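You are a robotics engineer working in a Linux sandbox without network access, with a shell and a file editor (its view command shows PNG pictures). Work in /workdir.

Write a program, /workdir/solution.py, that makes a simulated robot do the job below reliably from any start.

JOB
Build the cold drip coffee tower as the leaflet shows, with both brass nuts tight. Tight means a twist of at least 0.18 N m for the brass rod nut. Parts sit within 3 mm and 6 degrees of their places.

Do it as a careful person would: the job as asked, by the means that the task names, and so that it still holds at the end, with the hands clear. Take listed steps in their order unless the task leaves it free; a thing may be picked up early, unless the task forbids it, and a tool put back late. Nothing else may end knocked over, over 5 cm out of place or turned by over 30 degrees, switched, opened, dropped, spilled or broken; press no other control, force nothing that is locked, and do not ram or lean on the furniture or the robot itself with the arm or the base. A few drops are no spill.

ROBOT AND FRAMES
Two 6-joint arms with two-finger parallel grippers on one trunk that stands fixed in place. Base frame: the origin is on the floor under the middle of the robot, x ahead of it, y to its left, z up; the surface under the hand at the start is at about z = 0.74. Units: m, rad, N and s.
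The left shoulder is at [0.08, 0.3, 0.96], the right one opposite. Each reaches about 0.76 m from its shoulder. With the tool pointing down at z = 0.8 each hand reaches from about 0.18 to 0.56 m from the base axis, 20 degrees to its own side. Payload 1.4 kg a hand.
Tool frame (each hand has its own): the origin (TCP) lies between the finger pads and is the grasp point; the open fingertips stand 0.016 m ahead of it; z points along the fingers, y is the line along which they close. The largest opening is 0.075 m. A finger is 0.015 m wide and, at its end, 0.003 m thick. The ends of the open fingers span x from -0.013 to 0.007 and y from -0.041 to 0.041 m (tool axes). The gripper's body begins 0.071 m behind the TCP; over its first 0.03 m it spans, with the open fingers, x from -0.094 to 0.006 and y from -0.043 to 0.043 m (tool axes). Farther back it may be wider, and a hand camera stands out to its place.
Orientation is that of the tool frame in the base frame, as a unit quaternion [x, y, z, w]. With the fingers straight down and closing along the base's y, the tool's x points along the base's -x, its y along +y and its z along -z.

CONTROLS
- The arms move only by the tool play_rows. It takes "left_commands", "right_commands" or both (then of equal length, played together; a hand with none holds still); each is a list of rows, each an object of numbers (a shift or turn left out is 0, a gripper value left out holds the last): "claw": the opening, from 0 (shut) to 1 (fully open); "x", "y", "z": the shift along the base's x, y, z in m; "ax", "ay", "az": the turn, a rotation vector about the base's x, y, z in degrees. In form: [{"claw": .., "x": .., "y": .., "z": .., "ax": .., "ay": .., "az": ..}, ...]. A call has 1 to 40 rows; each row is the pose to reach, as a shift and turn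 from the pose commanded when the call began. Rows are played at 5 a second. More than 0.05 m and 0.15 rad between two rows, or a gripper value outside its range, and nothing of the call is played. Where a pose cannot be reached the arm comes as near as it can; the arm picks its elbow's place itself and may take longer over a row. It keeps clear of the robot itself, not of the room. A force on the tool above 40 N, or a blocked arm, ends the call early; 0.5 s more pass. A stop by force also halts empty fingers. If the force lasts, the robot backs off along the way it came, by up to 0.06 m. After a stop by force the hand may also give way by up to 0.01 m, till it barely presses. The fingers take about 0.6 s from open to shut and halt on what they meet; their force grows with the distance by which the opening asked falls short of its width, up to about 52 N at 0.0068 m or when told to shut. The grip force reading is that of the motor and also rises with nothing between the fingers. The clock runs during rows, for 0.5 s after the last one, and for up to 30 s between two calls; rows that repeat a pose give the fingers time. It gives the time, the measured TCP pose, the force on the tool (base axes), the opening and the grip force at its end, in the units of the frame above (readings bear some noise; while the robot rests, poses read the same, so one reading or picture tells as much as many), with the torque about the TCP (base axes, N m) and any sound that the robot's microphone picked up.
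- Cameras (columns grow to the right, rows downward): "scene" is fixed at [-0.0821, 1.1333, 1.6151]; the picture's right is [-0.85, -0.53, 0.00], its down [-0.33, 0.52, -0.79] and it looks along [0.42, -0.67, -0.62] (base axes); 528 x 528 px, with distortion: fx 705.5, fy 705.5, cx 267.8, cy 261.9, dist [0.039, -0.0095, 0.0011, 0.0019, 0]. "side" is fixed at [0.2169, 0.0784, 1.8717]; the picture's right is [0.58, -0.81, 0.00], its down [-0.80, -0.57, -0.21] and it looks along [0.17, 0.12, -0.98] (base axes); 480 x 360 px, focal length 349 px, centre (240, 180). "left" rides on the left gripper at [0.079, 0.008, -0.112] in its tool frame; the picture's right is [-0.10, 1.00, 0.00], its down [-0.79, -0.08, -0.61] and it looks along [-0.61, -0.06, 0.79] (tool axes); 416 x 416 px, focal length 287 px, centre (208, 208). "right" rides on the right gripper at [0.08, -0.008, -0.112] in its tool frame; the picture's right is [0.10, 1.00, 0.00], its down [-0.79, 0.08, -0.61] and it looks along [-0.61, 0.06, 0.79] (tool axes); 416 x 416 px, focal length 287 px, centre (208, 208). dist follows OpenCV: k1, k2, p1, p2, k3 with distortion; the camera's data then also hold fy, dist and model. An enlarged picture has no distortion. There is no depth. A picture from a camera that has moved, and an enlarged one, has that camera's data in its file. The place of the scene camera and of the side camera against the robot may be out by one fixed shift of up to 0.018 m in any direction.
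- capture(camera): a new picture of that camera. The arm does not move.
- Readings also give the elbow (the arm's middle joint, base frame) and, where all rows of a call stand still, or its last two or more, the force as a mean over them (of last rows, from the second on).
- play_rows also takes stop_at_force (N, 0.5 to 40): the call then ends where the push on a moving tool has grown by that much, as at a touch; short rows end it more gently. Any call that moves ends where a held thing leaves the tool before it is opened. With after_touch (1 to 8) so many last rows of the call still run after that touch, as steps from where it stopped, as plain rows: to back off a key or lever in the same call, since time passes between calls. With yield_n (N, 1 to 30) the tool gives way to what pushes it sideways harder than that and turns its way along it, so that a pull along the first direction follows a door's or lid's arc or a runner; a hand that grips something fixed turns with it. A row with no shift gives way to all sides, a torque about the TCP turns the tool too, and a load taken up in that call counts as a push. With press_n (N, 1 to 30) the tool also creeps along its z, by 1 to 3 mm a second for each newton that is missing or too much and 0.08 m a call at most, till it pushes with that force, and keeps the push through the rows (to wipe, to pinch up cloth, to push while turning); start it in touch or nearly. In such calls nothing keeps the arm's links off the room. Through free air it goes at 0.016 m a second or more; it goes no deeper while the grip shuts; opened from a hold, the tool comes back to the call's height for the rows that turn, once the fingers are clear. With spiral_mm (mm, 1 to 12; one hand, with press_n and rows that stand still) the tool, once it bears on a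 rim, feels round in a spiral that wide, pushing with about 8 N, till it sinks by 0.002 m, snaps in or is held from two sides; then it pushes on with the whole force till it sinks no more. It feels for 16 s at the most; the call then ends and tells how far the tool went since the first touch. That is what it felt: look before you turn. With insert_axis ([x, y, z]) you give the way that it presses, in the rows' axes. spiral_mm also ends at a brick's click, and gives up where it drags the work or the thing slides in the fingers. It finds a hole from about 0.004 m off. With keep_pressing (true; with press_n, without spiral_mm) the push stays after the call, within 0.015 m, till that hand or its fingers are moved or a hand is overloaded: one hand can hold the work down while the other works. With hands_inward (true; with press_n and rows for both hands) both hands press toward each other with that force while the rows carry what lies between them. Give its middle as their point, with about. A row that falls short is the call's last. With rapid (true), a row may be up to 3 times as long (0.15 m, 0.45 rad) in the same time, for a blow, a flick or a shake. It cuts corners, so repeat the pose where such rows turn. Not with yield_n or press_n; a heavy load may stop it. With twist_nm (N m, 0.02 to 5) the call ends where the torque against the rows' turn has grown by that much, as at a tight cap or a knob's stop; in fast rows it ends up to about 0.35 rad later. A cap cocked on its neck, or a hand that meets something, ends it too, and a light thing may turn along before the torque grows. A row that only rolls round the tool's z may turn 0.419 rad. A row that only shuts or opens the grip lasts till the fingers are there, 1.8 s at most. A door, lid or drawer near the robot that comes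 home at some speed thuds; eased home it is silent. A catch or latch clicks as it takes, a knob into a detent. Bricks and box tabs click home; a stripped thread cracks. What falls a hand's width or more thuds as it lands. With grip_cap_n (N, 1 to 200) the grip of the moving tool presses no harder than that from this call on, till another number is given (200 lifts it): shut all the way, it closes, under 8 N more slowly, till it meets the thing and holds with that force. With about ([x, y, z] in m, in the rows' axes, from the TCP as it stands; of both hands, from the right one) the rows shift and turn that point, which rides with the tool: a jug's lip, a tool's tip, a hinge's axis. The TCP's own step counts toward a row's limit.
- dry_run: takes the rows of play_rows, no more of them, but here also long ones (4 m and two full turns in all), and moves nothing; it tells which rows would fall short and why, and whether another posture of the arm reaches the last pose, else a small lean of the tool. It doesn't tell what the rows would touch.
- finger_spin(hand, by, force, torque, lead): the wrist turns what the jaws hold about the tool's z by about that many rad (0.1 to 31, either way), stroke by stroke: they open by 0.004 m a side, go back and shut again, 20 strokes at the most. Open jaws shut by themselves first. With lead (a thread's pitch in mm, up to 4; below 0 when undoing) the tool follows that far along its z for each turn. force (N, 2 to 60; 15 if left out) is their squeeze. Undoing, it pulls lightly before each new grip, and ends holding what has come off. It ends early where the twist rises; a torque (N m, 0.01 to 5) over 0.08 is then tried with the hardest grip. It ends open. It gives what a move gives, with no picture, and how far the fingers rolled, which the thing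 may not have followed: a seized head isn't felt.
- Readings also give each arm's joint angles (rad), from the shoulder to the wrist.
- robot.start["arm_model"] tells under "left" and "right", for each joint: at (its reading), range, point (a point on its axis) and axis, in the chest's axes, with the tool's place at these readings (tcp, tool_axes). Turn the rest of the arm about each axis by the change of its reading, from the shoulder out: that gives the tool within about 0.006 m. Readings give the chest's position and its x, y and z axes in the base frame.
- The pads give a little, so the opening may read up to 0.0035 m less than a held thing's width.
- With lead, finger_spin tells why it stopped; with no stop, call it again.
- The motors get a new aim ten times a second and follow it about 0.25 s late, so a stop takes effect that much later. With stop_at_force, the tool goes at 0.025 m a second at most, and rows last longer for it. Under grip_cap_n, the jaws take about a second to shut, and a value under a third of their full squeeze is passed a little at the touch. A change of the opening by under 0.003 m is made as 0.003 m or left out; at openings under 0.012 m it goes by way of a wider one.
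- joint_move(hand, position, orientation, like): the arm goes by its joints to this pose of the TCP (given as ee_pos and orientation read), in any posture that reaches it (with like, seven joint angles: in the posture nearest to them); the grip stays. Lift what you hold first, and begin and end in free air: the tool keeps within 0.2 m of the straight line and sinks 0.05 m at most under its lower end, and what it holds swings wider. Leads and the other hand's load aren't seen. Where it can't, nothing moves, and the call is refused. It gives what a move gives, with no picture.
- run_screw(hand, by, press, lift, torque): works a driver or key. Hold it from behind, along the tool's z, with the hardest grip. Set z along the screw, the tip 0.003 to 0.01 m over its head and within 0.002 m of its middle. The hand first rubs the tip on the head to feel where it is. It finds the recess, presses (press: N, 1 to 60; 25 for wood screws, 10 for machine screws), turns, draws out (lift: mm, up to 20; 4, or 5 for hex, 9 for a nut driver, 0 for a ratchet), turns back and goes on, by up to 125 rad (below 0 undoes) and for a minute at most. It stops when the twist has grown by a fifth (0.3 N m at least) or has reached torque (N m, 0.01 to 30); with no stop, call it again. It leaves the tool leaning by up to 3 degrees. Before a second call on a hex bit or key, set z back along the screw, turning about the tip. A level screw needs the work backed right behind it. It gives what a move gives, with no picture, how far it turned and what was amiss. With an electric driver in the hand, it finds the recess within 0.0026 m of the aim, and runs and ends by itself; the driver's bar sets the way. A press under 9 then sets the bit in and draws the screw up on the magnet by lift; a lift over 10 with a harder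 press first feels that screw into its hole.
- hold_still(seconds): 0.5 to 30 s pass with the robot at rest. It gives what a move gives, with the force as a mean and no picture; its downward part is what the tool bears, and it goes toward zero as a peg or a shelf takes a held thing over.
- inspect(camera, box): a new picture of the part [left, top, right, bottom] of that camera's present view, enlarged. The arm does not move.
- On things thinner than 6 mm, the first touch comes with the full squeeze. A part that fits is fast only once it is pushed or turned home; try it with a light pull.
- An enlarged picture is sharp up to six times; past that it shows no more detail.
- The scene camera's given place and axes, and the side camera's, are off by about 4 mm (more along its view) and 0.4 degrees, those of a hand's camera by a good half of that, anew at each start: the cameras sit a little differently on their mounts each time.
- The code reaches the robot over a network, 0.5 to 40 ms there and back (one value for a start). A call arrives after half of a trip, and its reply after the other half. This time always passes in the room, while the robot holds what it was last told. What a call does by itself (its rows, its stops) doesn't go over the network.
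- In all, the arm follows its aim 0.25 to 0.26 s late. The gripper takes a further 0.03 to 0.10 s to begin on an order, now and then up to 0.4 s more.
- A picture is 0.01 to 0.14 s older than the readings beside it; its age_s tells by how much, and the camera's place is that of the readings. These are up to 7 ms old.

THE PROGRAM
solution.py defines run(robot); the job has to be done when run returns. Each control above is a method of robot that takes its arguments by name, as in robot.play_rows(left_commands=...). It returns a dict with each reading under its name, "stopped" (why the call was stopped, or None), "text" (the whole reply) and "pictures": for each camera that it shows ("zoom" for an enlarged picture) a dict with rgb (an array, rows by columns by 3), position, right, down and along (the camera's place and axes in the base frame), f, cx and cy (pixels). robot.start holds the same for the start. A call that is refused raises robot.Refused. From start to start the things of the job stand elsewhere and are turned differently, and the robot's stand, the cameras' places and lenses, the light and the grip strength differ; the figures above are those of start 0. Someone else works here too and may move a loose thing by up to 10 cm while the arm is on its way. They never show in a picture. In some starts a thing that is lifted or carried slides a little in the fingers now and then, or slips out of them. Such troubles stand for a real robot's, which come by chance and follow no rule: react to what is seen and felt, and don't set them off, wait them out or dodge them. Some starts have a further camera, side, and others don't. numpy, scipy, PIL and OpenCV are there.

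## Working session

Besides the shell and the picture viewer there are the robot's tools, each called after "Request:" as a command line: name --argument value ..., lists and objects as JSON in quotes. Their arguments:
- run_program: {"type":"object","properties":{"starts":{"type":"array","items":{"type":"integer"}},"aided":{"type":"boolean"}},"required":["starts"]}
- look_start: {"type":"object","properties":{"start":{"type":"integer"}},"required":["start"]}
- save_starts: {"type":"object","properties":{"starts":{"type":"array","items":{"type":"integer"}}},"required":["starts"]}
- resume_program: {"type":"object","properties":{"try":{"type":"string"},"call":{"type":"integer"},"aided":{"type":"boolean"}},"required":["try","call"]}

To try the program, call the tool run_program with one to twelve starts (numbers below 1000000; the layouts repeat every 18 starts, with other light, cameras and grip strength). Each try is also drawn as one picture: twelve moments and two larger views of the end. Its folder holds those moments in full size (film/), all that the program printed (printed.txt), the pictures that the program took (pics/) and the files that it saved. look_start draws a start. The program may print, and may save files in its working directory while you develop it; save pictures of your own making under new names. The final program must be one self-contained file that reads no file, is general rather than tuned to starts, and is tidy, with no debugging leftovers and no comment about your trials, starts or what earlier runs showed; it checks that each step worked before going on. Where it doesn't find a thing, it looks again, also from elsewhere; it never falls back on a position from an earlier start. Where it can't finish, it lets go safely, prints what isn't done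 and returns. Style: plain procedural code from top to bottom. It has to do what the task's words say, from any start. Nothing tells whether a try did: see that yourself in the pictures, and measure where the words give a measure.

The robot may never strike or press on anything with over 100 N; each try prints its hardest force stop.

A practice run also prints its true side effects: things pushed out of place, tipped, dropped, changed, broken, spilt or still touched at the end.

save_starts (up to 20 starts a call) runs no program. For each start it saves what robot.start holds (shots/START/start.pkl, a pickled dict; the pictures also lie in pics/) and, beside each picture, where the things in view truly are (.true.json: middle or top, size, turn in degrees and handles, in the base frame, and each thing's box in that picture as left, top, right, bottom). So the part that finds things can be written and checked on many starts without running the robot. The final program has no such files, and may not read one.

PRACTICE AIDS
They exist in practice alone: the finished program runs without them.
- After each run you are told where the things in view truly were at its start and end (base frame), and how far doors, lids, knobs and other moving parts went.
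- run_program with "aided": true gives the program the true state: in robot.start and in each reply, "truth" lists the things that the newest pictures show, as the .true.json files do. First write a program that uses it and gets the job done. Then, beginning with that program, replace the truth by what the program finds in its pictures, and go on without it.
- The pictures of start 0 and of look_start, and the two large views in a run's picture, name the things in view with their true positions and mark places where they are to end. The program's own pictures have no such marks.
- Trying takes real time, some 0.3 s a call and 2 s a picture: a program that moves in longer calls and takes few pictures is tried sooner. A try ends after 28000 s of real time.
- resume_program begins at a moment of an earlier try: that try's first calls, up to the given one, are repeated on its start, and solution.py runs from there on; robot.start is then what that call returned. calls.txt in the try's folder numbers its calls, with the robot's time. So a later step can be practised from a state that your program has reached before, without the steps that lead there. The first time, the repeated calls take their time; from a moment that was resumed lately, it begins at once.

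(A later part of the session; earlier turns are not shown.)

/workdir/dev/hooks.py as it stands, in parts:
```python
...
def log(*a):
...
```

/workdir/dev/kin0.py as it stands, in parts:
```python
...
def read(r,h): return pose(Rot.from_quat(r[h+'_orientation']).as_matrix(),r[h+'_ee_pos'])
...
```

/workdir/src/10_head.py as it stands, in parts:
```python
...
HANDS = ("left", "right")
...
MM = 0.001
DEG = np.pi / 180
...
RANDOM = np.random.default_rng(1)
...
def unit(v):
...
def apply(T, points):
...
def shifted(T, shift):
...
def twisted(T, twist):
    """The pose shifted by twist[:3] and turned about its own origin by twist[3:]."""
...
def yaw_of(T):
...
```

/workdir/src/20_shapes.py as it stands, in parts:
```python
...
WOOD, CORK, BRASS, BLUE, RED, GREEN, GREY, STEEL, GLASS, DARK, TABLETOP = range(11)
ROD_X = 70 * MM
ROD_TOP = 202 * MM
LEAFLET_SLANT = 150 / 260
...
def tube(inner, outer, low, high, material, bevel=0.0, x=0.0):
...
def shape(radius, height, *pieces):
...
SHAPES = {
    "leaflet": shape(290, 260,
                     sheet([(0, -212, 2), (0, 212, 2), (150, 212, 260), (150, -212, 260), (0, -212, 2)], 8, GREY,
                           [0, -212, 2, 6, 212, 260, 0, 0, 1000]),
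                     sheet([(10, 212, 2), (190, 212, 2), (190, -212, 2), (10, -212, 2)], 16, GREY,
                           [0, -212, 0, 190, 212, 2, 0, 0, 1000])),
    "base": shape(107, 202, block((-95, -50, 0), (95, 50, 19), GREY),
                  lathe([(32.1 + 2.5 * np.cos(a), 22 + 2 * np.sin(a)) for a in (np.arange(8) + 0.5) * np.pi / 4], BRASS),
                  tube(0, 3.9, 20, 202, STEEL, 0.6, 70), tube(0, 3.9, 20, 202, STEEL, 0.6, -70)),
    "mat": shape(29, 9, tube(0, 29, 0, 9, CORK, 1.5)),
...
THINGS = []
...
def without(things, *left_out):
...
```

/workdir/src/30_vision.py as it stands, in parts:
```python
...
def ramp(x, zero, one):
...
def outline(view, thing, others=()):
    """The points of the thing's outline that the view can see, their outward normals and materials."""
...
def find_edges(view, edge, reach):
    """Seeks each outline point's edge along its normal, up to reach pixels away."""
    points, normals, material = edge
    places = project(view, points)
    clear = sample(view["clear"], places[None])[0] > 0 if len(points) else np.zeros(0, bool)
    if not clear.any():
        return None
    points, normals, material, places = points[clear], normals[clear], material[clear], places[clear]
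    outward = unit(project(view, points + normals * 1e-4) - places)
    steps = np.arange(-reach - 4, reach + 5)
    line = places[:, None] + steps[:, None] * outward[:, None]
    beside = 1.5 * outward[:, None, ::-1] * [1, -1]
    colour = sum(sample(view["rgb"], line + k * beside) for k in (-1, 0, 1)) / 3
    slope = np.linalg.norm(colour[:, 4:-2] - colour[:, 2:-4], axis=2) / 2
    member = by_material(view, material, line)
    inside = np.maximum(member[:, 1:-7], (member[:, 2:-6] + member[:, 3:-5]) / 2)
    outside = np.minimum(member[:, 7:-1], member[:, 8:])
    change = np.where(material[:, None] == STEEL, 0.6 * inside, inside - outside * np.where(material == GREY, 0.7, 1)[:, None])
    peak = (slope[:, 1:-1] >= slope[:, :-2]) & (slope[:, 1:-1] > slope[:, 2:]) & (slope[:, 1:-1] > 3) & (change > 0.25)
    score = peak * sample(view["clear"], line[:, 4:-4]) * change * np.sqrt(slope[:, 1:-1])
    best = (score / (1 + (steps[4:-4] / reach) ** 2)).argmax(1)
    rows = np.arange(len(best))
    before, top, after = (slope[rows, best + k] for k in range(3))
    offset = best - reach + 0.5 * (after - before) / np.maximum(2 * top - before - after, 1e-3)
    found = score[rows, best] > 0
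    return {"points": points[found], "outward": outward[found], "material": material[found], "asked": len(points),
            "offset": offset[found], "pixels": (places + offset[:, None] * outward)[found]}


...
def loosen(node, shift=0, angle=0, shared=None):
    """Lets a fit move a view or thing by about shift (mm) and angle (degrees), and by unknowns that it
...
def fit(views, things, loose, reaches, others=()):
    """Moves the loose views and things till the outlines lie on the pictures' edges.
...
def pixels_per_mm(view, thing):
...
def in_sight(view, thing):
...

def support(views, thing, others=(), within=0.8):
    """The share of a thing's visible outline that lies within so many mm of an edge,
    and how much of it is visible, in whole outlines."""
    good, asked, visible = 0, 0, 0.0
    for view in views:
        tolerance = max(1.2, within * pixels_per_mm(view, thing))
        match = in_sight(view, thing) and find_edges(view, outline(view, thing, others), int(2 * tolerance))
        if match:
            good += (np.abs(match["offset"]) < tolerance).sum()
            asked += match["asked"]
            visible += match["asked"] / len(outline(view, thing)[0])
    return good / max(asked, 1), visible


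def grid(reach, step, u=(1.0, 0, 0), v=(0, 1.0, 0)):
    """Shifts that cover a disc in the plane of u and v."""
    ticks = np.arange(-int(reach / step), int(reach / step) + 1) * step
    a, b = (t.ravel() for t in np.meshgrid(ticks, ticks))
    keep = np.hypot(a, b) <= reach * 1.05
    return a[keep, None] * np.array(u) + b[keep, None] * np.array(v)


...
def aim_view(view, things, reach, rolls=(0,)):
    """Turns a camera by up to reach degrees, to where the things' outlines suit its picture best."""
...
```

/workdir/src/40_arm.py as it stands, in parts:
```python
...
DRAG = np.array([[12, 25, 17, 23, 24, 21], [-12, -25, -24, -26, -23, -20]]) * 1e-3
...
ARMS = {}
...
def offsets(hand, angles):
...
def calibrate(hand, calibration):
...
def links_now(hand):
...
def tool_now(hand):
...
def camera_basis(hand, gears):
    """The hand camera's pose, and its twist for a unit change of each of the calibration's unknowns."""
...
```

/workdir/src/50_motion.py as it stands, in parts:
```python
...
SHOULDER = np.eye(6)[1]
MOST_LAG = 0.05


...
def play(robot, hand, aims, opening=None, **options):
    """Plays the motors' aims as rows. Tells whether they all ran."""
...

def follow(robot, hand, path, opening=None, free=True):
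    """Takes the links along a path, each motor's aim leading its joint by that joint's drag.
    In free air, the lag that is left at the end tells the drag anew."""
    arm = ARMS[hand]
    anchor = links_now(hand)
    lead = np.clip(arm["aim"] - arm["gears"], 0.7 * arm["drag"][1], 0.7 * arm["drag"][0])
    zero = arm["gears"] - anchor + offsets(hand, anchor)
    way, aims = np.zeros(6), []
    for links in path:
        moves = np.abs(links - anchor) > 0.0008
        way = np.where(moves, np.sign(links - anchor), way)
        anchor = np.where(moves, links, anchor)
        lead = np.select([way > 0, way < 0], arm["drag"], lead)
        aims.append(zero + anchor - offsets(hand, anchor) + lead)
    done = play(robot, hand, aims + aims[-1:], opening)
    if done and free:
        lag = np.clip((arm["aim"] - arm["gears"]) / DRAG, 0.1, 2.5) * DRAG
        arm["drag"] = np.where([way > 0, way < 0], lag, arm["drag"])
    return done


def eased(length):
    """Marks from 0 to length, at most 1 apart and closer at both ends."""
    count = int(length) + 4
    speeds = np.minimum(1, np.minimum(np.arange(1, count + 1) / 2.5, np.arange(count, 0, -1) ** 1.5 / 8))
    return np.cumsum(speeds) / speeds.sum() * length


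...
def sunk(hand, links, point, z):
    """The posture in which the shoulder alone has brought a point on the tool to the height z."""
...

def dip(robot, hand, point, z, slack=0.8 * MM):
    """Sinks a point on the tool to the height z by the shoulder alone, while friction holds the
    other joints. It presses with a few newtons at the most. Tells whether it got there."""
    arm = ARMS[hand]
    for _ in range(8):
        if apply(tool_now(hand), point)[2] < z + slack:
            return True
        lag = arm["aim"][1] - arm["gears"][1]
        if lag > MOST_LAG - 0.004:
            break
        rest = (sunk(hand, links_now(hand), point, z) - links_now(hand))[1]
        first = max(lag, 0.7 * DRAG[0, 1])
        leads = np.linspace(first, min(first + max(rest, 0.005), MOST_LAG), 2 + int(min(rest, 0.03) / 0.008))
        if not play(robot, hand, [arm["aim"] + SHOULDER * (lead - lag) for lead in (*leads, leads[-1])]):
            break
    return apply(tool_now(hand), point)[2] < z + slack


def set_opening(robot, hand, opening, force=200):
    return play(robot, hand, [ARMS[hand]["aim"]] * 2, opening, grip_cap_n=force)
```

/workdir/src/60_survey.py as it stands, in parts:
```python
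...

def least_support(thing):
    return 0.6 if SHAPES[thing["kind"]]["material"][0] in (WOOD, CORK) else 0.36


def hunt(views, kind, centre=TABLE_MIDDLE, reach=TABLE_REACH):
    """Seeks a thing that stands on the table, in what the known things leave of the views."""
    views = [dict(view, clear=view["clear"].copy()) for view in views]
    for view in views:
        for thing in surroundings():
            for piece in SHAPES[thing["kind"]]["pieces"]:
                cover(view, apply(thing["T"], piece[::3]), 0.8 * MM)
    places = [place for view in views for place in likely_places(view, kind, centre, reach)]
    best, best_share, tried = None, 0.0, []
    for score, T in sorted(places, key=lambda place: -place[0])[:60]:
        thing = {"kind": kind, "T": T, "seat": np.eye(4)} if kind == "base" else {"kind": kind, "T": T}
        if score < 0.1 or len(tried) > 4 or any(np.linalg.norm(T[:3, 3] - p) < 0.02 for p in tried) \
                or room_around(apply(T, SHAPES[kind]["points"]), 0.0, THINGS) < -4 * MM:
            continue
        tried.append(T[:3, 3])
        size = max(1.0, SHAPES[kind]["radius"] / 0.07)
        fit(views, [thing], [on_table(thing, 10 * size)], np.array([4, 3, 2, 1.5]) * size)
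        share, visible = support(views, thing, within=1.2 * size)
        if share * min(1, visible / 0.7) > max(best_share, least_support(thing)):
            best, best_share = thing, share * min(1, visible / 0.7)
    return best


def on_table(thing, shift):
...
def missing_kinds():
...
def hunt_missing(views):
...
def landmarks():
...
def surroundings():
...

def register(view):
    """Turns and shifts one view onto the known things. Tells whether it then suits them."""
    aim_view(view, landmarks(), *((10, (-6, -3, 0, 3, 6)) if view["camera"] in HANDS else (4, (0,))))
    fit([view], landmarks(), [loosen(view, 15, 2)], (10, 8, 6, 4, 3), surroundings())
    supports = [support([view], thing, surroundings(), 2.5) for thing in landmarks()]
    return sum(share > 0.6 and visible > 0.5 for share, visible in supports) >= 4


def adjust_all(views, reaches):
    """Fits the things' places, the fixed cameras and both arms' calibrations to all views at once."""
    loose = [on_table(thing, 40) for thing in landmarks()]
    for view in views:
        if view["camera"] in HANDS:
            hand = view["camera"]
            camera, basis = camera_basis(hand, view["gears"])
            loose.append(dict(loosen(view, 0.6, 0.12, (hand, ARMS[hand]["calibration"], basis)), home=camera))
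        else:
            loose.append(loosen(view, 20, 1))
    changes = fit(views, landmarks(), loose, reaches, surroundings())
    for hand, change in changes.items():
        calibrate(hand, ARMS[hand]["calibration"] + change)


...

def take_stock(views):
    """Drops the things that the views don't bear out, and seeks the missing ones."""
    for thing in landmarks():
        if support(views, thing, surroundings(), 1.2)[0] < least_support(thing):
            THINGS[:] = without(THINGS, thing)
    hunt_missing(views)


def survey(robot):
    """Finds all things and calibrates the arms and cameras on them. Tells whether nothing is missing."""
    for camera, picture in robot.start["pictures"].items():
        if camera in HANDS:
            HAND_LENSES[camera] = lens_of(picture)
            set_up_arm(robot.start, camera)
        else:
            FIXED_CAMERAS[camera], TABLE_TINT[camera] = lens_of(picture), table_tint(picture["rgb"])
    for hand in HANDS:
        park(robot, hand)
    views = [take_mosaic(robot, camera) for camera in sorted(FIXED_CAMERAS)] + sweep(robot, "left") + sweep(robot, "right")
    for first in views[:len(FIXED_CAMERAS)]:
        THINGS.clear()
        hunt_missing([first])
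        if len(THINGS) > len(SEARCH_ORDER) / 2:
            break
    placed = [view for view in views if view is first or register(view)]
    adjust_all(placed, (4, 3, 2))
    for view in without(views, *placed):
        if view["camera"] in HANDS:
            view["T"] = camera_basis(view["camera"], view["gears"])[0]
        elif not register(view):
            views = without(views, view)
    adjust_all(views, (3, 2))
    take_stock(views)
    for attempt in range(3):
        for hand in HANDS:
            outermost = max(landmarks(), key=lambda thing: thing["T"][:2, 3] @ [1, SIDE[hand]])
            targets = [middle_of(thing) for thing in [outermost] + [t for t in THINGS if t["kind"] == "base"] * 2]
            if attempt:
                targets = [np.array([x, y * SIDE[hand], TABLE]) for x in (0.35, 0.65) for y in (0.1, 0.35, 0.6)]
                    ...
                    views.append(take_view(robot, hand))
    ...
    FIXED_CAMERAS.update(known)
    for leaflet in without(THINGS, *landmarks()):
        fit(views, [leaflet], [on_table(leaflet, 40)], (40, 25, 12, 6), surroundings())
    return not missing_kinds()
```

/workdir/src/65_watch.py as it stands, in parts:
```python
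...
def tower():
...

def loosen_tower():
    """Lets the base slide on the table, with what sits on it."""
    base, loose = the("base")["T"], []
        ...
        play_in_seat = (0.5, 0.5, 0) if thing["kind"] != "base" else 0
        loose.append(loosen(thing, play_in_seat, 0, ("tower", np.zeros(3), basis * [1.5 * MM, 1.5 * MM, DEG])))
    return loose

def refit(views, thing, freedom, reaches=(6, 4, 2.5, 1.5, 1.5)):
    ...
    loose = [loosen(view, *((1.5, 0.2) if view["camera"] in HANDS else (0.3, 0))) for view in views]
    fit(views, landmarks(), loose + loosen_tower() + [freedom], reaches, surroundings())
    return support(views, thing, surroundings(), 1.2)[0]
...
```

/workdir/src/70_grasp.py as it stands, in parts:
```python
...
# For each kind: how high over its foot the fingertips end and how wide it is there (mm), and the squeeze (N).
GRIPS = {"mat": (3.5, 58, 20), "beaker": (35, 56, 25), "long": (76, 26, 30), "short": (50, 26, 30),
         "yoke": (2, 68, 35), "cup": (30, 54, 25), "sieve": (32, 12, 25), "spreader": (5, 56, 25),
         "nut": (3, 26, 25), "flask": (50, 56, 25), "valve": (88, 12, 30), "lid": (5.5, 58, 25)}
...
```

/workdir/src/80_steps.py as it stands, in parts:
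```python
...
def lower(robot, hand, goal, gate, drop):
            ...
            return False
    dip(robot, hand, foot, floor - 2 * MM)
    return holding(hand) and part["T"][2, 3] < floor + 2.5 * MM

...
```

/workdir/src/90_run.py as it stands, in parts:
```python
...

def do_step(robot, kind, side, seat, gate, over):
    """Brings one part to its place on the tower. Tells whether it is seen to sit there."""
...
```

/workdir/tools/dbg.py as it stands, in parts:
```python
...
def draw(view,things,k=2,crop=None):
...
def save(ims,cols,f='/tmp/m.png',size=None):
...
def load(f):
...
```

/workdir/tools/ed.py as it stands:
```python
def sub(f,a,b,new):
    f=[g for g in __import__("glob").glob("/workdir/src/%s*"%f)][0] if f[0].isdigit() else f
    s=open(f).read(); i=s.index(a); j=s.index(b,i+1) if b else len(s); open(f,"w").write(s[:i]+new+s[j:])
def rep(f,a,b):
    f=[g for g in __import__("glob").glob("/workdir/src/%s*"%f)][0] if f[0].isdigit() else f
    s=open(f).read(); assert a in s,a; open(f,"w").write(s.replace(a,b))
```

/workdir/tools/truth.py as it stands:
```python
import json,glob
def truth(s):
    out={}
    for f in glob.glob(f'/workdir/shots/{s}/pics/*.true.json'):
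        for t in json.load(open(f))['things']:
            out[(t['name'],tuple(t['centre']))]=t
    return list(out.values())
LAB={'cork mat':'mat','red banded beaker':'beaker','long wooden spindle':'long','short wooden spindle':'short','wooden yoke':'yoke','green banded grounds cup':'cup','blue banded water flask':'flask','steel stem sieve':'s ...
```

```bash
cd /workdir && cat > tools/lg.sh <<'E'
#!/bin/bash
# lg.sh run from to [pattern] [width]
awk -v a=$2 -v b=$3 '$1>=a && $1<=b' /workdir/runs/$1/log.txt | grep -E "${4:-.}" | sed -E 's/^ *([0-9]+) +[0-9]+ +/\1 /; s/ +/ /g; s/\[ /[/g; s/ \]/]/g; s/ yaw [-0-9.]+//; s/([0-9])\.([] ])/\1\2/g; s/([^0-9])0\./\1./g; s/True/T/; s/False/F/' | cut -c1-${5:-110}
E
chmod +x tools/lg.sh; tools/lg.sh 010_start4 150 226 'refit|poise|dip|lower' 100| tail -n 22; echo;  tools/lg.sh 010_start3 100 700 'STEP|dip|lower|TRUTH|seated F' 90 | grep -v 'dip T [01]' | cut -c1-95
```

```text
156 refit beaker .63 [-.6 1.2 46.5] lean [.6 -.5] moved [.5 2.2 -1.6 0 -.1 -0] le .69/.6 [-.3 -1.4 -
159 poise 3 [.9 -.2 0 .1 -0 -.2] h 6.5
162 refit beaker .57 [1.5 -2.4 35.2] lean [-.3 .5] moved [-.1 .1 -.3 -.2 -0 -0] le .55/.6 [-.4 -1.6 
163 poise 1 [.1 -.2 0 -.3 -0 .1] h 5.1
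168 dip F 5 2.1 dq [1 4 9 -2 -7 0] lag [7 50 6 9 -17 -7]
168 lower T 5 [-2.6 .5 .1 -.1 .3 .4] F [-3.1, -4.2, 5.2]
174 refit beaker .56 [-.1 1.8 30.2] lean [-.2 .1] moved [.8 -.5 1.1 .3 -.4 0] le .57/.8 [-.4 -1.5 -1
179 refit long .98 [269.6 -106.7 0] lean [0 0] moved [.1 -.1 0 0 0 0] le 1.00/.6 [1.4 -.6 -1] sc .98
181 refit long .98 [269.2 -106.6 0] lean [0 0] moved [-.2 -.4 0 0 0 0] le .98/.9 [.8 -1.8 -1.7]
183 poise 2 [.8 .4 0 -.2 .1 -.3] h 5.1
185 dip T 2 -.4 dq [-1 9 6 -8 0 0] lag [-7 29 10 -17 23 -16]
194 refit long .78 [71.4 .4 220.4] lean [.4 -.7] moved [.4 -.8 -.1 -.7 .2 -0] le .97/.9 [1.6 -.5 0] 
198 poise 4 [1.6 -.7 0 .2 -.2 .2] h 9.3
201 refit long .80 [69.5 -1.9 211.3] lean [.4 1.3] moved [-.1 .2 -0 -0 0 -0] le .98/.9 [1.5 -.2 .1] 
210 poise 9 [.5 -.4 0 .3 -.1 -.1] h 8.6
216 dip T 6 2.2 dq [-2 57 4 -88 -4 0] lag [-3 39 10 59 -19 9]
217 lower F 7 [19.5 -6.4 169 -1.8 -4.7 0] F [6.5, -3.3, 5.9]
222 refit long .32 [72.8 10.1 220.2] lean [-2.5 -6] moved [-8.2 2.8 .3 2.3 5.6 -0] le .80/.8 [2.6 -1

111 dip F 6 .8 dq [-1 21 0 3 0 0] lag [6 47 10 23 -16 -6]
111 lower T 6 [-1 .2 1.8 -.1 .5 0] F [-4.1, .9, 7.1]
117 TRUTH cork mat [.505, .111, .766] [.76, .771] 2 -80.0
117 ==== STEP 1 ('beaker', 0, 29, 29, 29) real 269
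128 dip T 3 -.4 dq [0 7 2 6 5 0] lag [-9 29 13 18 13 9]
158 dip F 7 1.0 dq [2 22 -9 -27 -3 0] lag [-9 47 12 6 -14 -7]
158 lower T 7 [4.4 6.7 -1 1 -.8 .3] F [-3.4, -3.3, 4.7]
164 TRUTH red banded beaker [.508, .117, .801] [.769, .834] 0 145.0
164 seated F
164 ==== STEP 2 ('long', 1, 20, 202, 202) real 377
176 dip T 2 -.4 dq [0 19 0 4 2 0] lag [-5 23 5 22 19 -10]
205 dip F 4 4.9 dq [-1 29 0 -38 7 0] lag [-2 46 6 5 17 9]
205 lower F 4 [10.5 -4.8 179.9 -.3 -1.6 -.3] F [-7.1, .9, 1.9]
228 dip T 2 -2.6 dq [-2 36 -1 7 0 0] lag [-5 23 5 24 -20 10]
240 dip F 6 1.2 dq [0 20 0 -12 0 0] lag [-6 49 8 -11 -14 -9]
240 lower T 14 [-.3 -.8 -.8 0 .1 -.1] F [-5.4, 2.4, 9.5]
246 TRUTH long wooden spindle [.505, .18, .804] [.76, .848] 0 -80.0
246 ==== STEP 3 ('long', -1, 20, 202, 202) real 552
256 dip T 2 -1.2 dq [0 20 0 -7 3 0] lag [-7 33 -6 -11 19 9]
280 dip F 5 4.5 dq [1 26 2 -47 0 0] lag [6 48 0 17 -15 8]
280 lower F 5 [9.2 8.1 179.5 .7 -1.3 0] F [-6.2, -5.5, 1.9]
293 dip T 2 -.9 dq [2 25 1 -1 0 0] lag [3 25 9 -19 12 11]
303 dip F 4 3.0 dq [0 11 4 -15 0 1] lag [-8 49 16 -27 -17 12]
303 lower T 12 [-.4 -1.4 1 -.3 .2 -.1] F [-5.1, -3.0, 9.4]
308 TRUTH long wooden spindle [.505, .04, .804] [.76, .848] 0 37.0
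308 ==== STEP 4 ('yoke', 0, 108, 202, 202) real 668
318 dip T 2 -1.9 dq [6 14 7 -14 0 -1] lag [10 31 9 -19 18 -10]
341 dip T 3 -4.8 dq [-3 38 -1 5 3 0] lag [-2 29 -13 24 -17 10]
347 dip F 3 1.6 dq [-1 9 12 -18 -1 -2] lag [13 47 13 -14 -24 17]
347 lower T 9 [-1.2 -1.7 -.4 -.1 .4 -.2] F [-2.4, .1, 5.7]
354 TRUTH wooden yoke [.505, .11, .853] [.848, .858] 0 -91.0
354 ==== STEP 5 ('cup', 0, 103, 118, 118) real 792
366 dip T 2 -.5 dq [1 22 1 0 -2 0] lag [-4 21 5 -15 -18 -7]
389 dip T 2 2.5 dq [-3 19 0 -6 -2 0] lag [7 30 8 -24 -16 11]
393 dip F 4 1.4 dq [0 22 4 -9 0 0] lag [7 46 4 -15 -16 11]
393 lower T 6 [-1.4 .1 -.6 .4 1.3 -.2] F [-4.7, 1.0, 4.2]
399 TRUTH green banded grounds cup [.505, .111, .87] [.842, .898] 0 -134.0
399 ==== STEP 6 ('sieve', 0, 106, 122, 159) real 888
413 dip T 4 .0 dq [0 18 -7 16 0 0] lag [6 36 -2 7 12 -6]
436 dip T 2 1.8 dq [-3 29 0 -8 -2 0] lag [-3 29 7 -22 -12 -9]
437 lower T 3 [-.8 -.9 5.8 .2 .7 .1] F [-.5, .7, 2.9]
443 TRUTH green banded grounds cup [.505, .111, .87] [.842, .898] 0 -134.0
443 seated F
443 ==== STEP 7 ('spreader', 0, 154, 159, 159) real 978
453 dip T 2 -.4 dq [-1 8 0 2 0 0] lag [3 22 -13 16 15 6]
469 lower T 1 [-1.1 .6 -1.4 -.2 .3 .2] F [-1.8, -.4, 1.9]
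475 TRUTH white drip spreader [.504, .111, .899] [.892, .906] 0 -143.0
475 ==== STEP 8 ('short', 1, 118, 202, 202) real 1058
487 dip T 2 .6 dq [0 11 0 0 -2 0] lag [5 24 7 24 -17 -9]
504 dip T 2 -2.7 dq [0 35 1 -1 -1 0] lag [-6 19 9 -16 -21 -8]
511 dip F 4 2.8 dq [1 2 3 -7 0 0] lag [-5 50 12 -18 16 -18]
511 lower T 9 [.6 .1 .8 .2 .2 -.2] F [-4.8, 2.1, 6.3]
517 TRUTH short wooden spindle [.505, .18, .889] [.858, .92] 0 32.0
517 ==== STEP 9 ('short', -1, 118, 202, 202) real 1187
554 dip T 2 -.8 dq [-1 22 0 5 0 0] lag [7 27 4 22 20 9]
561 dip F 5 1.6 dq [3 21 8 -19 7 4] lag [9 47 12 -6 12 10]
561 lower T 9 [-.3 -.3 -.4 .4 .8 -.5] F [-2.8, -.3, 5.7]
567 TRUTH short wooden spindle [.505, .04, .889] [.858, .92] 0 27.0
567 ==== STEP 10 ('yoke', 0, 180, 202, 202) real 1347
579 dip T 2 -.1 dq [-1 10 4 -5 3 0] lag [5 31 2 -13 18 9]
605 dip F 3 4.9 dq [0 26 -4 -14 0 0] lag [-6 47 -11 -17 -14 -7]
605 lower F 3 [4.1 -2.1 19.9 -0 -.6 .1] F [-7.5, 3.5, 1.1]
622 dip T 2 -1.1 dq [-2 37 -4 4 1 -5] lag [-8 28 -21 20 20 -9]
628 dip F 5 1.7 dq [-2 6 3 -3 0 2] lag [-5 47 7 -25 -17 14]
628 lower T 8 [-.1 -.9 -.3 .3 .4 -.2] F [-1.0, 1.5, 5.7]
635 TRUTH wooden yoke [.505, .111, .925] [.92, .93] 0 -90.0
635 ==== STEP 11 ('nut', 1, 190, 202, 202) real 1528
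651 dip T 2 .2 dq [-1 10 1 9 -2 0] lag [-7 33 -17 23 -16 -8]
```

```bash
cd /workdir && tools/lg.sh 010_start3 90 700 'opening \(0,|plan' 70 | tr '\n' ';'; echo; tools/lg.sh 010_start4 190 226 'refit' 260 | cut -c60-;  tools/lg.sh 010_start13 150 226 'refit|dip' 260; cd runs; python3 -c "
import cv2,numpy as np,glob
I=[cv2.imread(f)[:,:1560] for f in ['010_start4/o0201_long.jpg',sorted(glob.glob('010_start13/o*long.jpg'))[-1]]]
cv2.imwrite('/tmp/m.png',np.vstack(I))"
```

```text
117 plan beaker [558 -116.8 740] ('right', 'tilt 36', T) 1.0s;129 opening (0, 25) .0554 20.8;164 plan long [455.4 243.4 740] ('left', 'tilt 43', T) 1.4s;177 opening (0, 30) .0235 26.6;246 plan long [701.3 -166.3 740] ('right', 'tilt 50', T) .7s;257 opening (0, 30) .0249 31.9;308 plan yoke [331.7 -95 740] ('left', 'tilt 29', T) 1.1s;319 opening (0, 35) .0664 32.3;354 plan cup [342.5 375.6 740] ('left', 'tilt 22', T) 1.3s;367 opening (0, 25) .0532 21.2;399 plan sieve [599 1.5 740] ('left', 'tilt 36', T) .7s;414 opening (0, 25) .0109 23.0;415 plan_placing T .008;443 plan spreader [491.7 -314.6 740] ('right', 'tilt 43', T) 1.2s;454 opening (0, 25) .0546 20.8;475 plan short [401.7 465.4 740] ('left', 'tilt 29', T) 1.1s;488 opening (0, 30) .0249 31.8;517 plan short [413 -200.3 740] ('left', 'tilt 43', T) 1.7s;527 opening (0, 30) .0246 26.0;567 plan yoke [510.6 371.6 740] ('left', 'tilt 29', T) 1.8s;580 opening (0, 35) .0669 32.0;635 plan nut [631.8 365.2 740] ('left', 'tilt 36', T) 1.1s;652 opening (0, 25) .0244 21.1;
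-.8 -.1 -.7 .2 -0] le .97/.9 [1.6 -.5 0] ri .33/.8 [-.9 1.8 -.2] sc .96/.8 [.3 0 -.2] si 1.00/.2 [-.1 -0 -.1]
.1 .2 -0 -0 0 -0] le .98/.9 [1.5 -.2 .1] ri .43/.8 [-1 1.7 -.1] sc 1.00/.8 [.1 -.1 -.1]
-8.2 2.8 .3 2.3 5.6 -0] le .80/.8 [2.6 -1.3 -.1] ri .06/.8 [-.9 1.6 -.7] sc .11/.8 [.2 -0 -.1]
157 refit beaker .69 [2.5 -1.6 38.8] lean [-1 1.4] moved [-.4 .6 -.6 .1 -.6 -0] le .68/.6 [.2 -1.4 -0] ri .76/.4 [3 .8 -.6] sc .64/.5 [.1 -0 -.1] si .66/.3 [-.1 -.3 .1]
164 dip F 5 2.3 dq [2 18 3 -18 -4 0] lag [-12 49 0 -16 -17 -10]
171 refit beaker .60 [5.1 -3 29.9] lean [-.5 .1] moved [1 .6 .5 -.6 1.2 0] le .58/.9 [.1 -1.2 0] ri .64/.7 [2.8 .6 -1.2] sc .64/.8 [.2 -.1 -.3] si .50/.4 [0 -.4 .1]
175 refit long 1.00 [317.1 -111.7 0] lean [0 0] moved [.1 -.1 0 0 0 0] le 1.00/.7 [1 -.8 -.1] sc 1.00/.8 [0 -.1 -.2]
177 refit long .64 [317.5 -113.1 0] lean [0 0] moved [1.5 .5 0 0 0 0] le .64/.9 [.4 -.6 -0]
182 dip T 2 -1.2 dq [0 18 0 3 0 0] lag [7 28 9 20 17 -7]
190 refit long .55 [73.6 4.1 222.8] lean [.1 -.2] moved [-2 1.1 .9 .1 -0 -0] le .93/.9 [-1 .4 .3] ri .18/.8 [-.4 -.2 .1] sc .51/.7 [.1 -.1 -.3]
```

View /tmp/m.png

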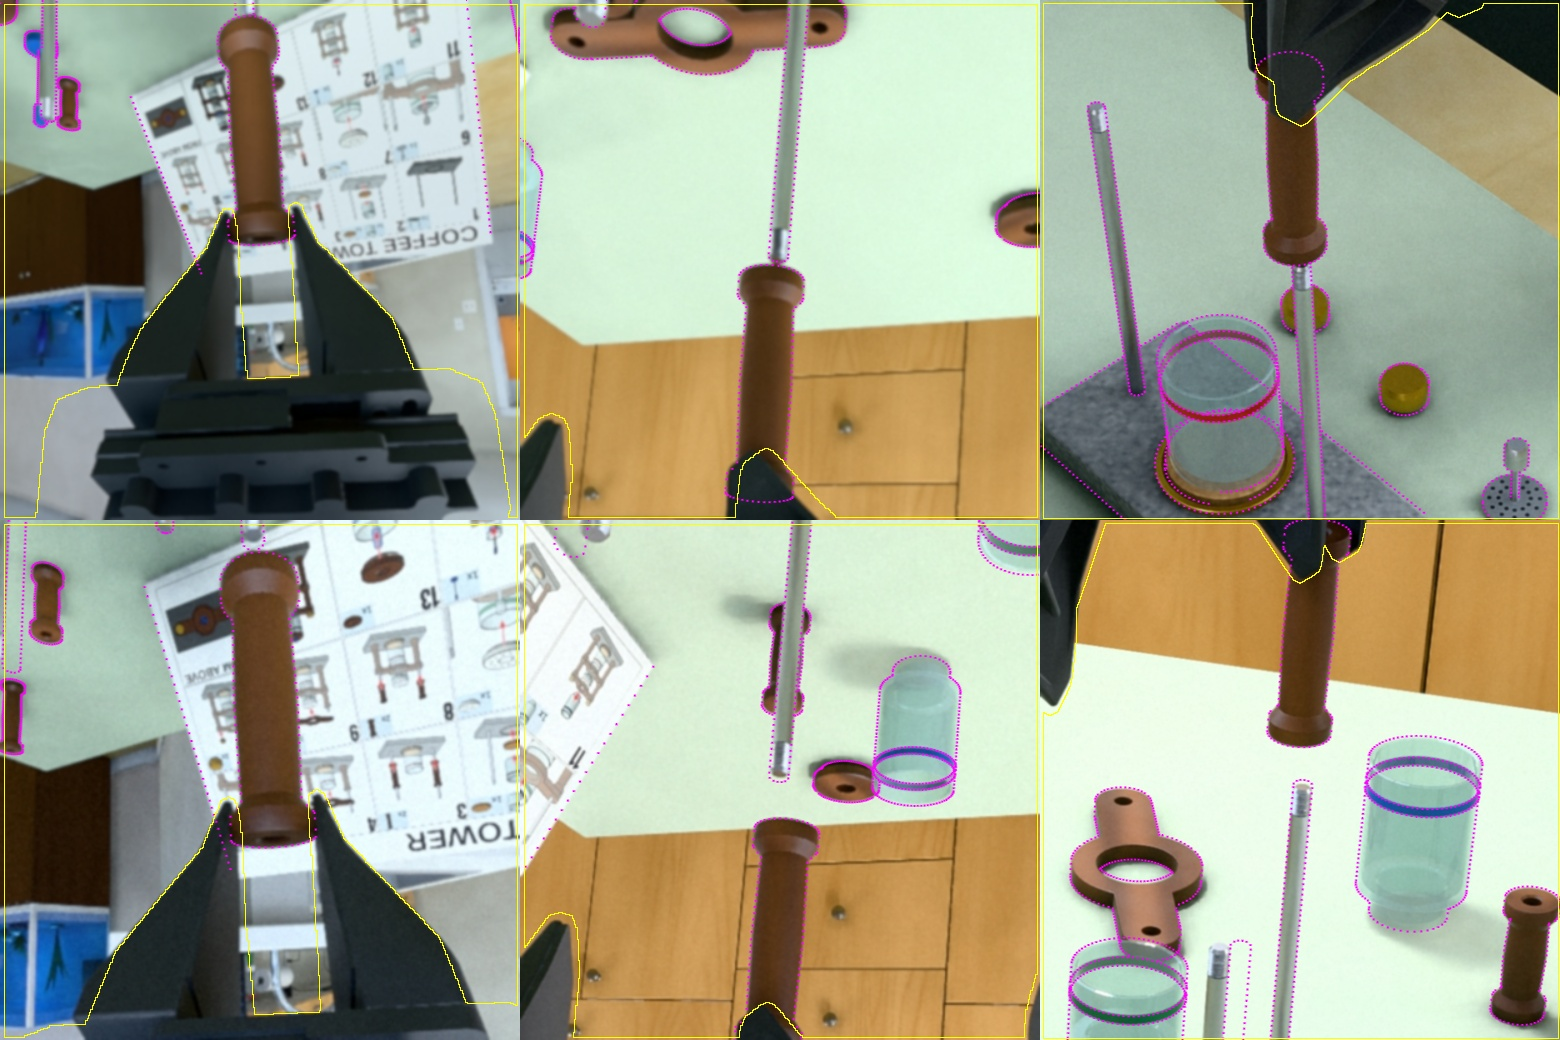

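```bash
cd /workdir && python3 - <<'E'
exec(open('tools/ed.py').read())
rep('20','ROD_TOP = 202','ROD_TOP = 200')
rep('20','shape(107, 202,','shape(107, 200,')
rep('20','tube(0, 3.9, 20, 202, STEEL, 0.6, 70), tube(0, 3.9, 20, 202, STEEL, 0.6, -70)','tube(0, 3.9, 20, 200, STEEL, 0, 70), tube(0, 3.9, 20, 200, STEEL, 0, -70)')
sub('90','STEPS =','def do_step','''STEPS = (("mat", 0, 20, 24, 24), ("beaker", 0, 29, 29, 29), ("long", 1, 20, 200, 200), ("long", -1, 20, 200, 200),
         ("yoke", 0, 108, 200, 200), ("cup", 0, 102, 118, 118), ("sieve", 0, 105, 121, 158),
         ("spreader", 0, 152, 158, 158), ("short", 1, 118, 200, 200), ("short", -1, 118, 200, 200),
         ("yoke", 0, 180, 200, 200), ("nut", 1, 190, 200, 200), ("nut", -1, 190, 200, 200),
         ("flask", 0, 174, 190, 206), ("valve", 0, 177, 193, 260), ("lid", 0, 254, 281, 281))


''')
sub('30','    change = np.where(material[:, None] == STEEL','    score = peak','''    change = np.maximum(inside - outside * np.where(material == GREY, 0.7, 1)[:, None],
                        0.35 * inside * ramp(slope[:, 1:-1], 6, 12) * (material[:, None] != GLASS))
    # Steel mirrors its surroundings: any edge will do, but not so far off as a rod's other side.
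    close = np.abs(steps[4:-4]) < 1 + 2.2 * MM * view["f"] / np.linalg.norm(points - view["T"][:3, 3], axis=1)[:, None]
    change = np.where(material[:, None] == STEEL, 0.6 * inside * close, change)
    peak = (slope[:, 1:-1] >= slope[:, :-2]) & (slope[:, 1:-1] > slope[:, 2:]) & (slope[:, 1:-1] > 3) & (change > 0.25)
''')
sub('30','def support','def grid','''def support(views, thing, others=(), within=1.2):
    """The share of a thing's visible outline, glass aside, that lies within so many mm of an edge,
    and how much of it is visible, in whole outlines. Sharper views count for more."""
    good, asked, visible = 0.0, 1e-9, 0.0
    for view in views:
        if in_sight(view, thing):
            scale, edge = pixels_per_mm(view, thing), outline(view, thing, others)
            tolerance, weight = max(1.2, within * scale), min(scale, 1.5) ** 2
            match = find_edges(view, [part[edge[2] != GLASS] for part in edge], int(2 * tolerance))
            if match:
                good += weight * (np.abs(match["offset"]) < tolerance).sum()
                asked += weight * match["asked"]
                visible += match["asked"] / (outline(view, thing)[2] != GLASS).sum()
    return good / asked, visible


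''')
rep('65','basis * [1.5 * MM, 1.5 * MM, DEG]','basis * [MM, MM, 0.6 * DEG] * shift')
rep('65','def loosen_tower():\n    """Lets the base slide on the table,','def loosen_tower(shift):\n    """Lets the base slide on the table by about so many mm,')
rep('65','loosen_tower() +','loosen_tower(0.2) +')
sub('50','    lead = np.clip(arm["aim"] - arm["gears"]','def eased','''    lead = resting(arm["aim"] - arm["gears"])
    zero = arm["gears"] - anchor + offsets(hand, anchor)
    way, aims = np.zeros(6), []
    for links in path:
        moves = np.abs(links - anchor) > 0.0008
        way = np.where(moves, np.sign(links - anchor), way)
        anchor = np.where(moves, links, anchor)
        lead = np.select([way > 0, way < 0], arm["drag"], lead)
        aims.append(zero + anchor - offsets(hand, anchor) + lead)
    done = play(robot, hand, aims + [aims[-1], aims[-1], aims[-1] - lead + resting(lead)], opening)
    if done and free:
        lag = np.clip((aims[-1] - arm["gears"]) / DRAG, 0.1, 2.0) * DRAG
        arm["drag"] = np.where([way > 0, way < 0], lag, arm["drag"])
    return done


''')
rep('50','def follow(','''def resting(lead):
    """The motors' leads eased so far into the joints' friction that no jolt or light touch moves them."""
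    return np.clip(lead, *REST)


def follow(''')
rep('50','MOST_LAG = 0.05\n','MOST_LAG = 0.048\nREST = np.array([[-6, -14, 2, 4, -9, -8], [6, 14, 6, 6, 9, 8]]) * 1e-3\n')
sub('50','def dip','def set_opening','''def dip(robot, hand, point, z, slack=0.8 * MM):
    """Sinks a point on the tool to the height z by the shoulder alone, while friction holds the
    other joints. It ends at a touch of a few newtons. Tells whether it got there."""
    arm = ARMS[hand]
    before = arm["gears"]
    for _ in range(8):
        lag = arm["aim"][1] - arm["gears"][1]
        touches = lag > MOST_LAG - 0.004 or (before - arm["gears"])[2:4].sum() > 0.01
        if touches or apply(tool_now(hand), point)[2] < z + slack:
            break
        rest = (sunk(hand, links_now(hand), point, z) - links_now(hand))[1]
        first = max(lag, 0.7 * DRAG[0, 1])
        leads = np.linspace(first, min(first + max(rest, 0.005), MOST_LAG), 2 + int(min(rest, 0.03) / 0.008))
        if not play(robot, hand, [arm["aim"] + SHOULDER * (lead - lag) for lead in (*leads, leads[-1])]):
            break
    return apply(tool_now(hand), point)[2] < z + slack


''')
rep('80','''    dip(robot, hand, foot, floor - 2 * MM)
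''','''    dip(robot, hand, foot, floor, MM)
''')
rep('70','"long": (76, 26, 30), "short": (50, 26, 30)','"long": (76, 26, 48), "short": (50, 26, 48)')
rep('70','"yoke": (2, 68, 35)','"yoke": (2, 68, 48)')
E
cat > /tmp/t.py <<'E'
exec(open('/workdir/tools/dbg.py').read())
for r in ('009_start0','010_start4','010_start3','010_start13'):
    V,D=load('runs/%s/v*_survey.pkl'%r)
    print(r,*['%s %.2f/%.2f'%(t['kind'][:4],support(V,t,surroundings())[0],support(V[:1],t,surroundings())[0]) for t in THINGS])
    print('   false',*['%s %.2f'%(t['kind'][:4],max(support(V,dict(t,T=shifted(t['T'],d)),without(surroundings(),t))[0] for d in ([.006,0,0],[0,.006,0]))) for t in THINGS])
V,D=load('runs/009_start0/v*_survey.pkl')
save([draw(v,THINGS,1) for v in V[:18]],6,size=260)
E
python3 /tmp/t.py; grep -h 'stock\|base' runs/010_start{3,13}/log.txt | cut -c1-80
```

```text
009_start0 leaf 0.85/1.00 yoke 0.97/1.00 long 0.97/1.00 shor 0.98/1.00 spre 0.52/0.00 valv 0.87/0.95 flas 0.50/0.69 nut 0.91/0.98 base 0.75/0.77 long 0.94/1.00 lid 0.86/0.85 mat 0.93/0.97 cup 0.58/0.00 nut 0.79/0.00 yoke 0.88/0.00 siev 0.85/0.00 beak 0.56/0.77 shor 0.78/0.00
   false leaf 0.46 yoke 0.48 long 0.21 shor 0.20 spre 0.62 valv 0.33 flas 0.11 nut 0.21 base 0.38 long 0.17 lid 0.28 mat 0.31 cup 0.21 nut 0.17 yoke 0.26 siev 0.46 beak 0.13 shor 0.33
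010_start4 leaf 0.76/0.98 base 0.42/0.40 yoke 0.94/0.94 yoke 0.92/0.90 long 0.99/1.00 long 0.99/1.00 shor 0.96/0.99 shor 0.95/0.98 lid 0.80/0.75 mat 0.92/0.87 spre 0.86/0.87 valv 0.86/0.93 flas 0.44/0.54 beak 0.46/0.77 cup 0.58/0.82 nut 0.79/0.85 nut 0.80/0.80 siev 0.80/0.76
   false leaf 0.36 base 0.26 yoke 0.46 yoke 0.42 long 0.21 long 0.20 shor 0.20 shor 0.21 lid 0.24 mat 0.33 spre 0.20 valv 0.31 flas 0.12 beak 0.12 cup 0.15 nut 0.18 nut 0.19 siev 0.44
010_start3 leaf 0.93/1.00 base 0.81/0.82 yoke 0.94/0.96 yoke 0.95/0.90 long 0.96/1.00 long 0.98/0.99 shor 0.99/0.99 shor 0.95/0.90 lid 0.85/0.81 mat 0.93/0.90 spre 0.86/0.85 valv 0.86/0.91 flas 0.43/0.55 beak 0.49/0.68 cup 0.60/0.70 nut 0.76/0.69 nut 0.82/0.66 siev 0.85/0.76
   false leaf 0.53 base 0.39 yoke 0.37 yoke 0.32 long 0.16 long 0.31 shor 0.24 shor 0.25 lid 0.23 mat 0.30 spre 0.29 valv 0.33 flas 0.11 beak 0.12 cup 0.17 nut 0.19 nut 0.27 siev 0.43
010_start13 leaf 0.93/0.96 base 0.76/0.76 yoke 0.92/0.86 yoke 0.94/0.89 long 0.99/0.99 long 0.85/1.00 shor 0.99/0.99 shor 0.96/1.00 lid 0.83/0.87 mat 0.89/0.72 valv 0.88/0.93 flas 0.48/0.74 beak 0.47/0.73 cup 0.60/0.85 nut 0.87/0.76 nut 0.66/0.39 siev 0.90/0.84 spre 0.75/0.65
   false leaf 0.46 base 0.42 yoke 0.23 yoke 0.42 long 0.34 long 0.27 shor 0.36 shor 0.29 lid 0.30 mat 0.29 valv 0.25 flas 0.13 beak 0.12 cup 0.21 nut 0.21 nut 0.18 siev 0.45 spre 0.26
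  60    77 stock before [] leaf 0.20 base 0.69 yoke 0.93 yoke 0.96 long 0.91 lon
  60    77 stock after []
  75   138 stock before [] leaf 0.24 base 0.73 yoke 0.94 yoke 0.96 long 0.91 lon
  75   138 stock after []
  75   138 base (array([709.1, 136. ]), np.float64(6.2)) (array([507.1, 112. ]),
  60    79 stock before [] leaf 0.07 base 0.64 yoke 0.93 yoke 0.94 long 0.99 lon
  60    79 stock after []
  75   145 stock before [] leaf 0.19 base 0.69 yoke 0.91 yoke 0.94 long 0.98 lon
  75   145 stock after []
  75   145 base (array([694.3,  85. ]), np.float64(-2.6)) (array([508.9,   6.8])
```

View /tmp/m.png

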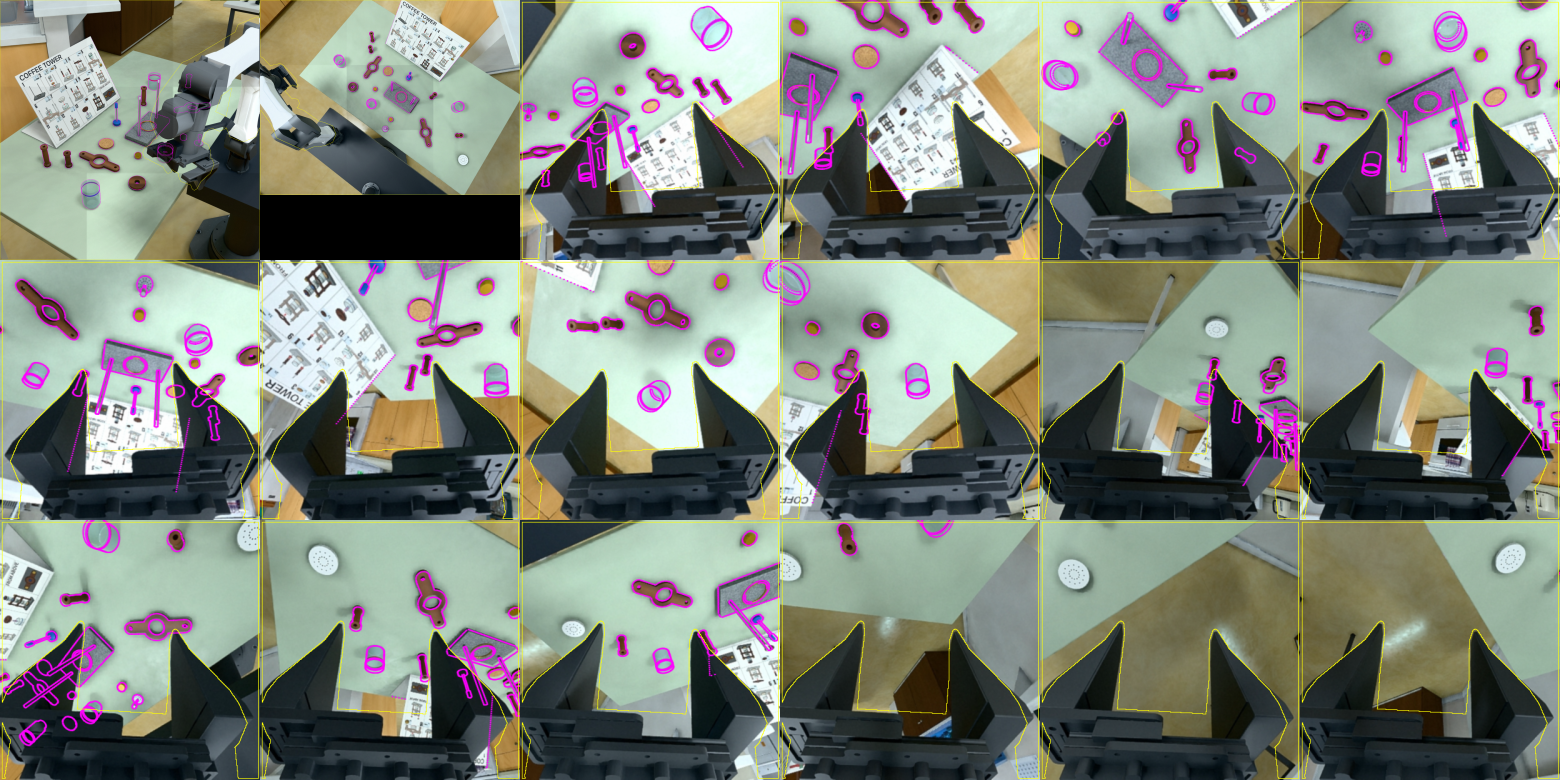

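```bash
cd /workdir && python3 - <<'E'
exec(open('tools/ed.py').read())
rep('20','''                           [0, -212, 2, 6, 212, 260, 0, 0, 1000]),''','''                           [[0, -212, 0, 6, 212, 260, 0, 0, 1000], [0, -212, 0, 175, 212, 20, 0, 0, 1000]]),''')
rep('20',''', 16, GREY,
                           [0, -212, 0, 190, 212, 2, 0, 0, 1000])),''',''', 16, GREY)),''')
sub('60','def least_support','def hunt(','''def least_support(thing):
    return 0.33 if GLASS in SHAPES[thing["kind"]]["material"] else 0.57


''')
sub('60','def register','def adjust_all','''def register(view):
    """Turns and shifts one view onto the known things. Tells whether it then suits them."""
    before = view["T"]
    aim_view(view, landmarks(), *((10, (-6, -3, 0, 3, 6)) if view["camera"] in HANDS else (4, (0,))))
    fit([view], landmarks(), [loosen(view, 15, 2)], (10, 8, 6, 4, 3), surroundings())
    supports = [(thing, *support([view], thing, surroundings(), 2.5)) for thing in landmarks()]
    suits = [share > least_support(thing) + 0.1 for thing, share, visible in supports if visible > 0.5]
    if sum(suits) < max(3, 0.7 * len(suits)):
        view["T"] = before
        return False
    return True


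''')
sub('60','def take_stock','def survey','''def take_stock(views):
    """Drops the things that the views don't bear out, and seeks the missing ones."""
    for thing in landmarks():
        share, visible = support(views, thing, surroundings())
        if share < least_support(thing) or visible < 0.5:
            THINGS[:] = without(THINGS, thing)
    for leaflet in without(THINGS, *landmarks()):
        fit(views, [leaflet], [on_table(leaflet, 40)], (25, 12, 6), surroundings())
    hunt_missing(views)


def piece_together(views):
    """Starts from the first view that shows enough things, and adds the views that suit what is known.
    Returns those views."""
    for first in views:
        THINGS.clear()
        hunt_missing([first])
        if len(landmarks()) > 5:
            break
    placed = [first]
    for _ in range(3):
        placed += [view for view in without(views, *placed) if register(view)]
        adjust_all(placed, (4, 3, 2))
        for view in without(views, *placed):
            if view["camera"] in HANDS:
                view["T"] = camera_basis(view["camera"], view["gears"])[0]
                if sum(other["camera"] == view["camera"] for other in placed) > 2:
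                    placed.append(view)
        adjust_all(placed, (4, 2))
        take_stock(placed)
        if len(placed) == len(views):
            break
    return placed


''')
sub('60','    for first in views[:len(FIXED','    for attempt in range(3):\n        for hand','''    views = piece_together(views)
''')
sub('60','    for leaflet in without(THINGS, *landmarks()):\n        fit(views, [leaflet], [on_table(leaflet, 40)], (40','    return not missing','')
rep('65','surroundings(), 1.2)','surroundings())')
E
cat > tools/surveytest.py <<'E'
exec(open('/workdir/tools/dbg.py').read())
LAY=pickle.load(open('/workdir/dev/layouts.pkl','rb'))
def check(s):
    tr=LAY[s%18]; A=[];B=[]
    for t in landmarks():
        A.append(t['T'][:2,3]); B.append(min([u['T'][:2,3] for u in tr if u['kind']==t['kind']],key=lambda c:np.linalg.norm(c-t['T'][:2,3])))
    A,B=np.array(A),np.array(B); ok=np.linalg.norm(A-B,axis=1)<.03; X=np.c_[B,np.ones(len(B))]; e=np.linalg.norm(A-X@np.linalg.lstsq(X[ok],A[ok],rcond=None)[0],axis=1)*1e3
    return 'miss %s bad %s yaw %s'%(missing_kinds(),[(t['kind'],round(float(x),1)) for t,x in zip(landmarks(),e) if x>1.3],[round(float(yaw_of(t['T'])/DEG),1) for t in tower()])
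if __name__=='__main__':
  for r in sys.argv[1:]:
    V,D=load('runs/%s/v*_survey.pkl'%r); s=int(r.split('start')[1]); t0=time.time(); print(r,'was',check(s))
    for h in HANDS: calibrate(h,np.zeros(21))
    for v in V: v['T']=camera_basis(v['camera'],v['gears'])[0] if 'gears' in v else twisted(v['T'],np.r_[unit(RANDOM.normal(size=3))*.018,RANDOM.normal(0,.005,3)])
    n=sum('gears' not in v for v in V)+16
    P=piece_together(V[:n]); print('  ',len(P),'of',n,check(s),'%.0fs'%(time.time()-t0),*['%s %.2f'%(t['kind'][:4],x) for t in THINGS for x in [support(P,t,surroundings())[0]] if x<least_support(t)+.15])
E
export OMP_NUM_THREADS=1; (python3 tools/surveytest.py 009_start0 010_start3 > /tmp/a.txt 2>&1 &  python3 tools/surveytest.py 010_start4 010_start13; wait); cat /tmp/a.txt
```

```text
010_start4 was miss [] bad [('base', 4.0)] yaw [93.4]
   18 of 18 miss [] bad [] yaw [90.0] 36s base 0.70 flas 0.43 beak 0.40
010_start13 was miss [] bad [('base', 2.7)] yaw [89.6]
   18 of 18 miss [] bad [('base', 2.7)] yaw [89.3] 23s flas 0.43 beak 0.47 nut 0.64
009_start0 was miss [] bad [('spreader', 834.3), ('base', 3.8)] yaw []
   18 of 18 miss [] bad [('lid', 235.6), ('base', 4.0)] yaw [90.6] 69s lid 0.67 cup 0.42
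010_start3 was miss [] bad [] yaw [90.2]
   18 of 18 miss [] bad [] yaw [90.3] 36s flas 0.33 beak 0.42
```

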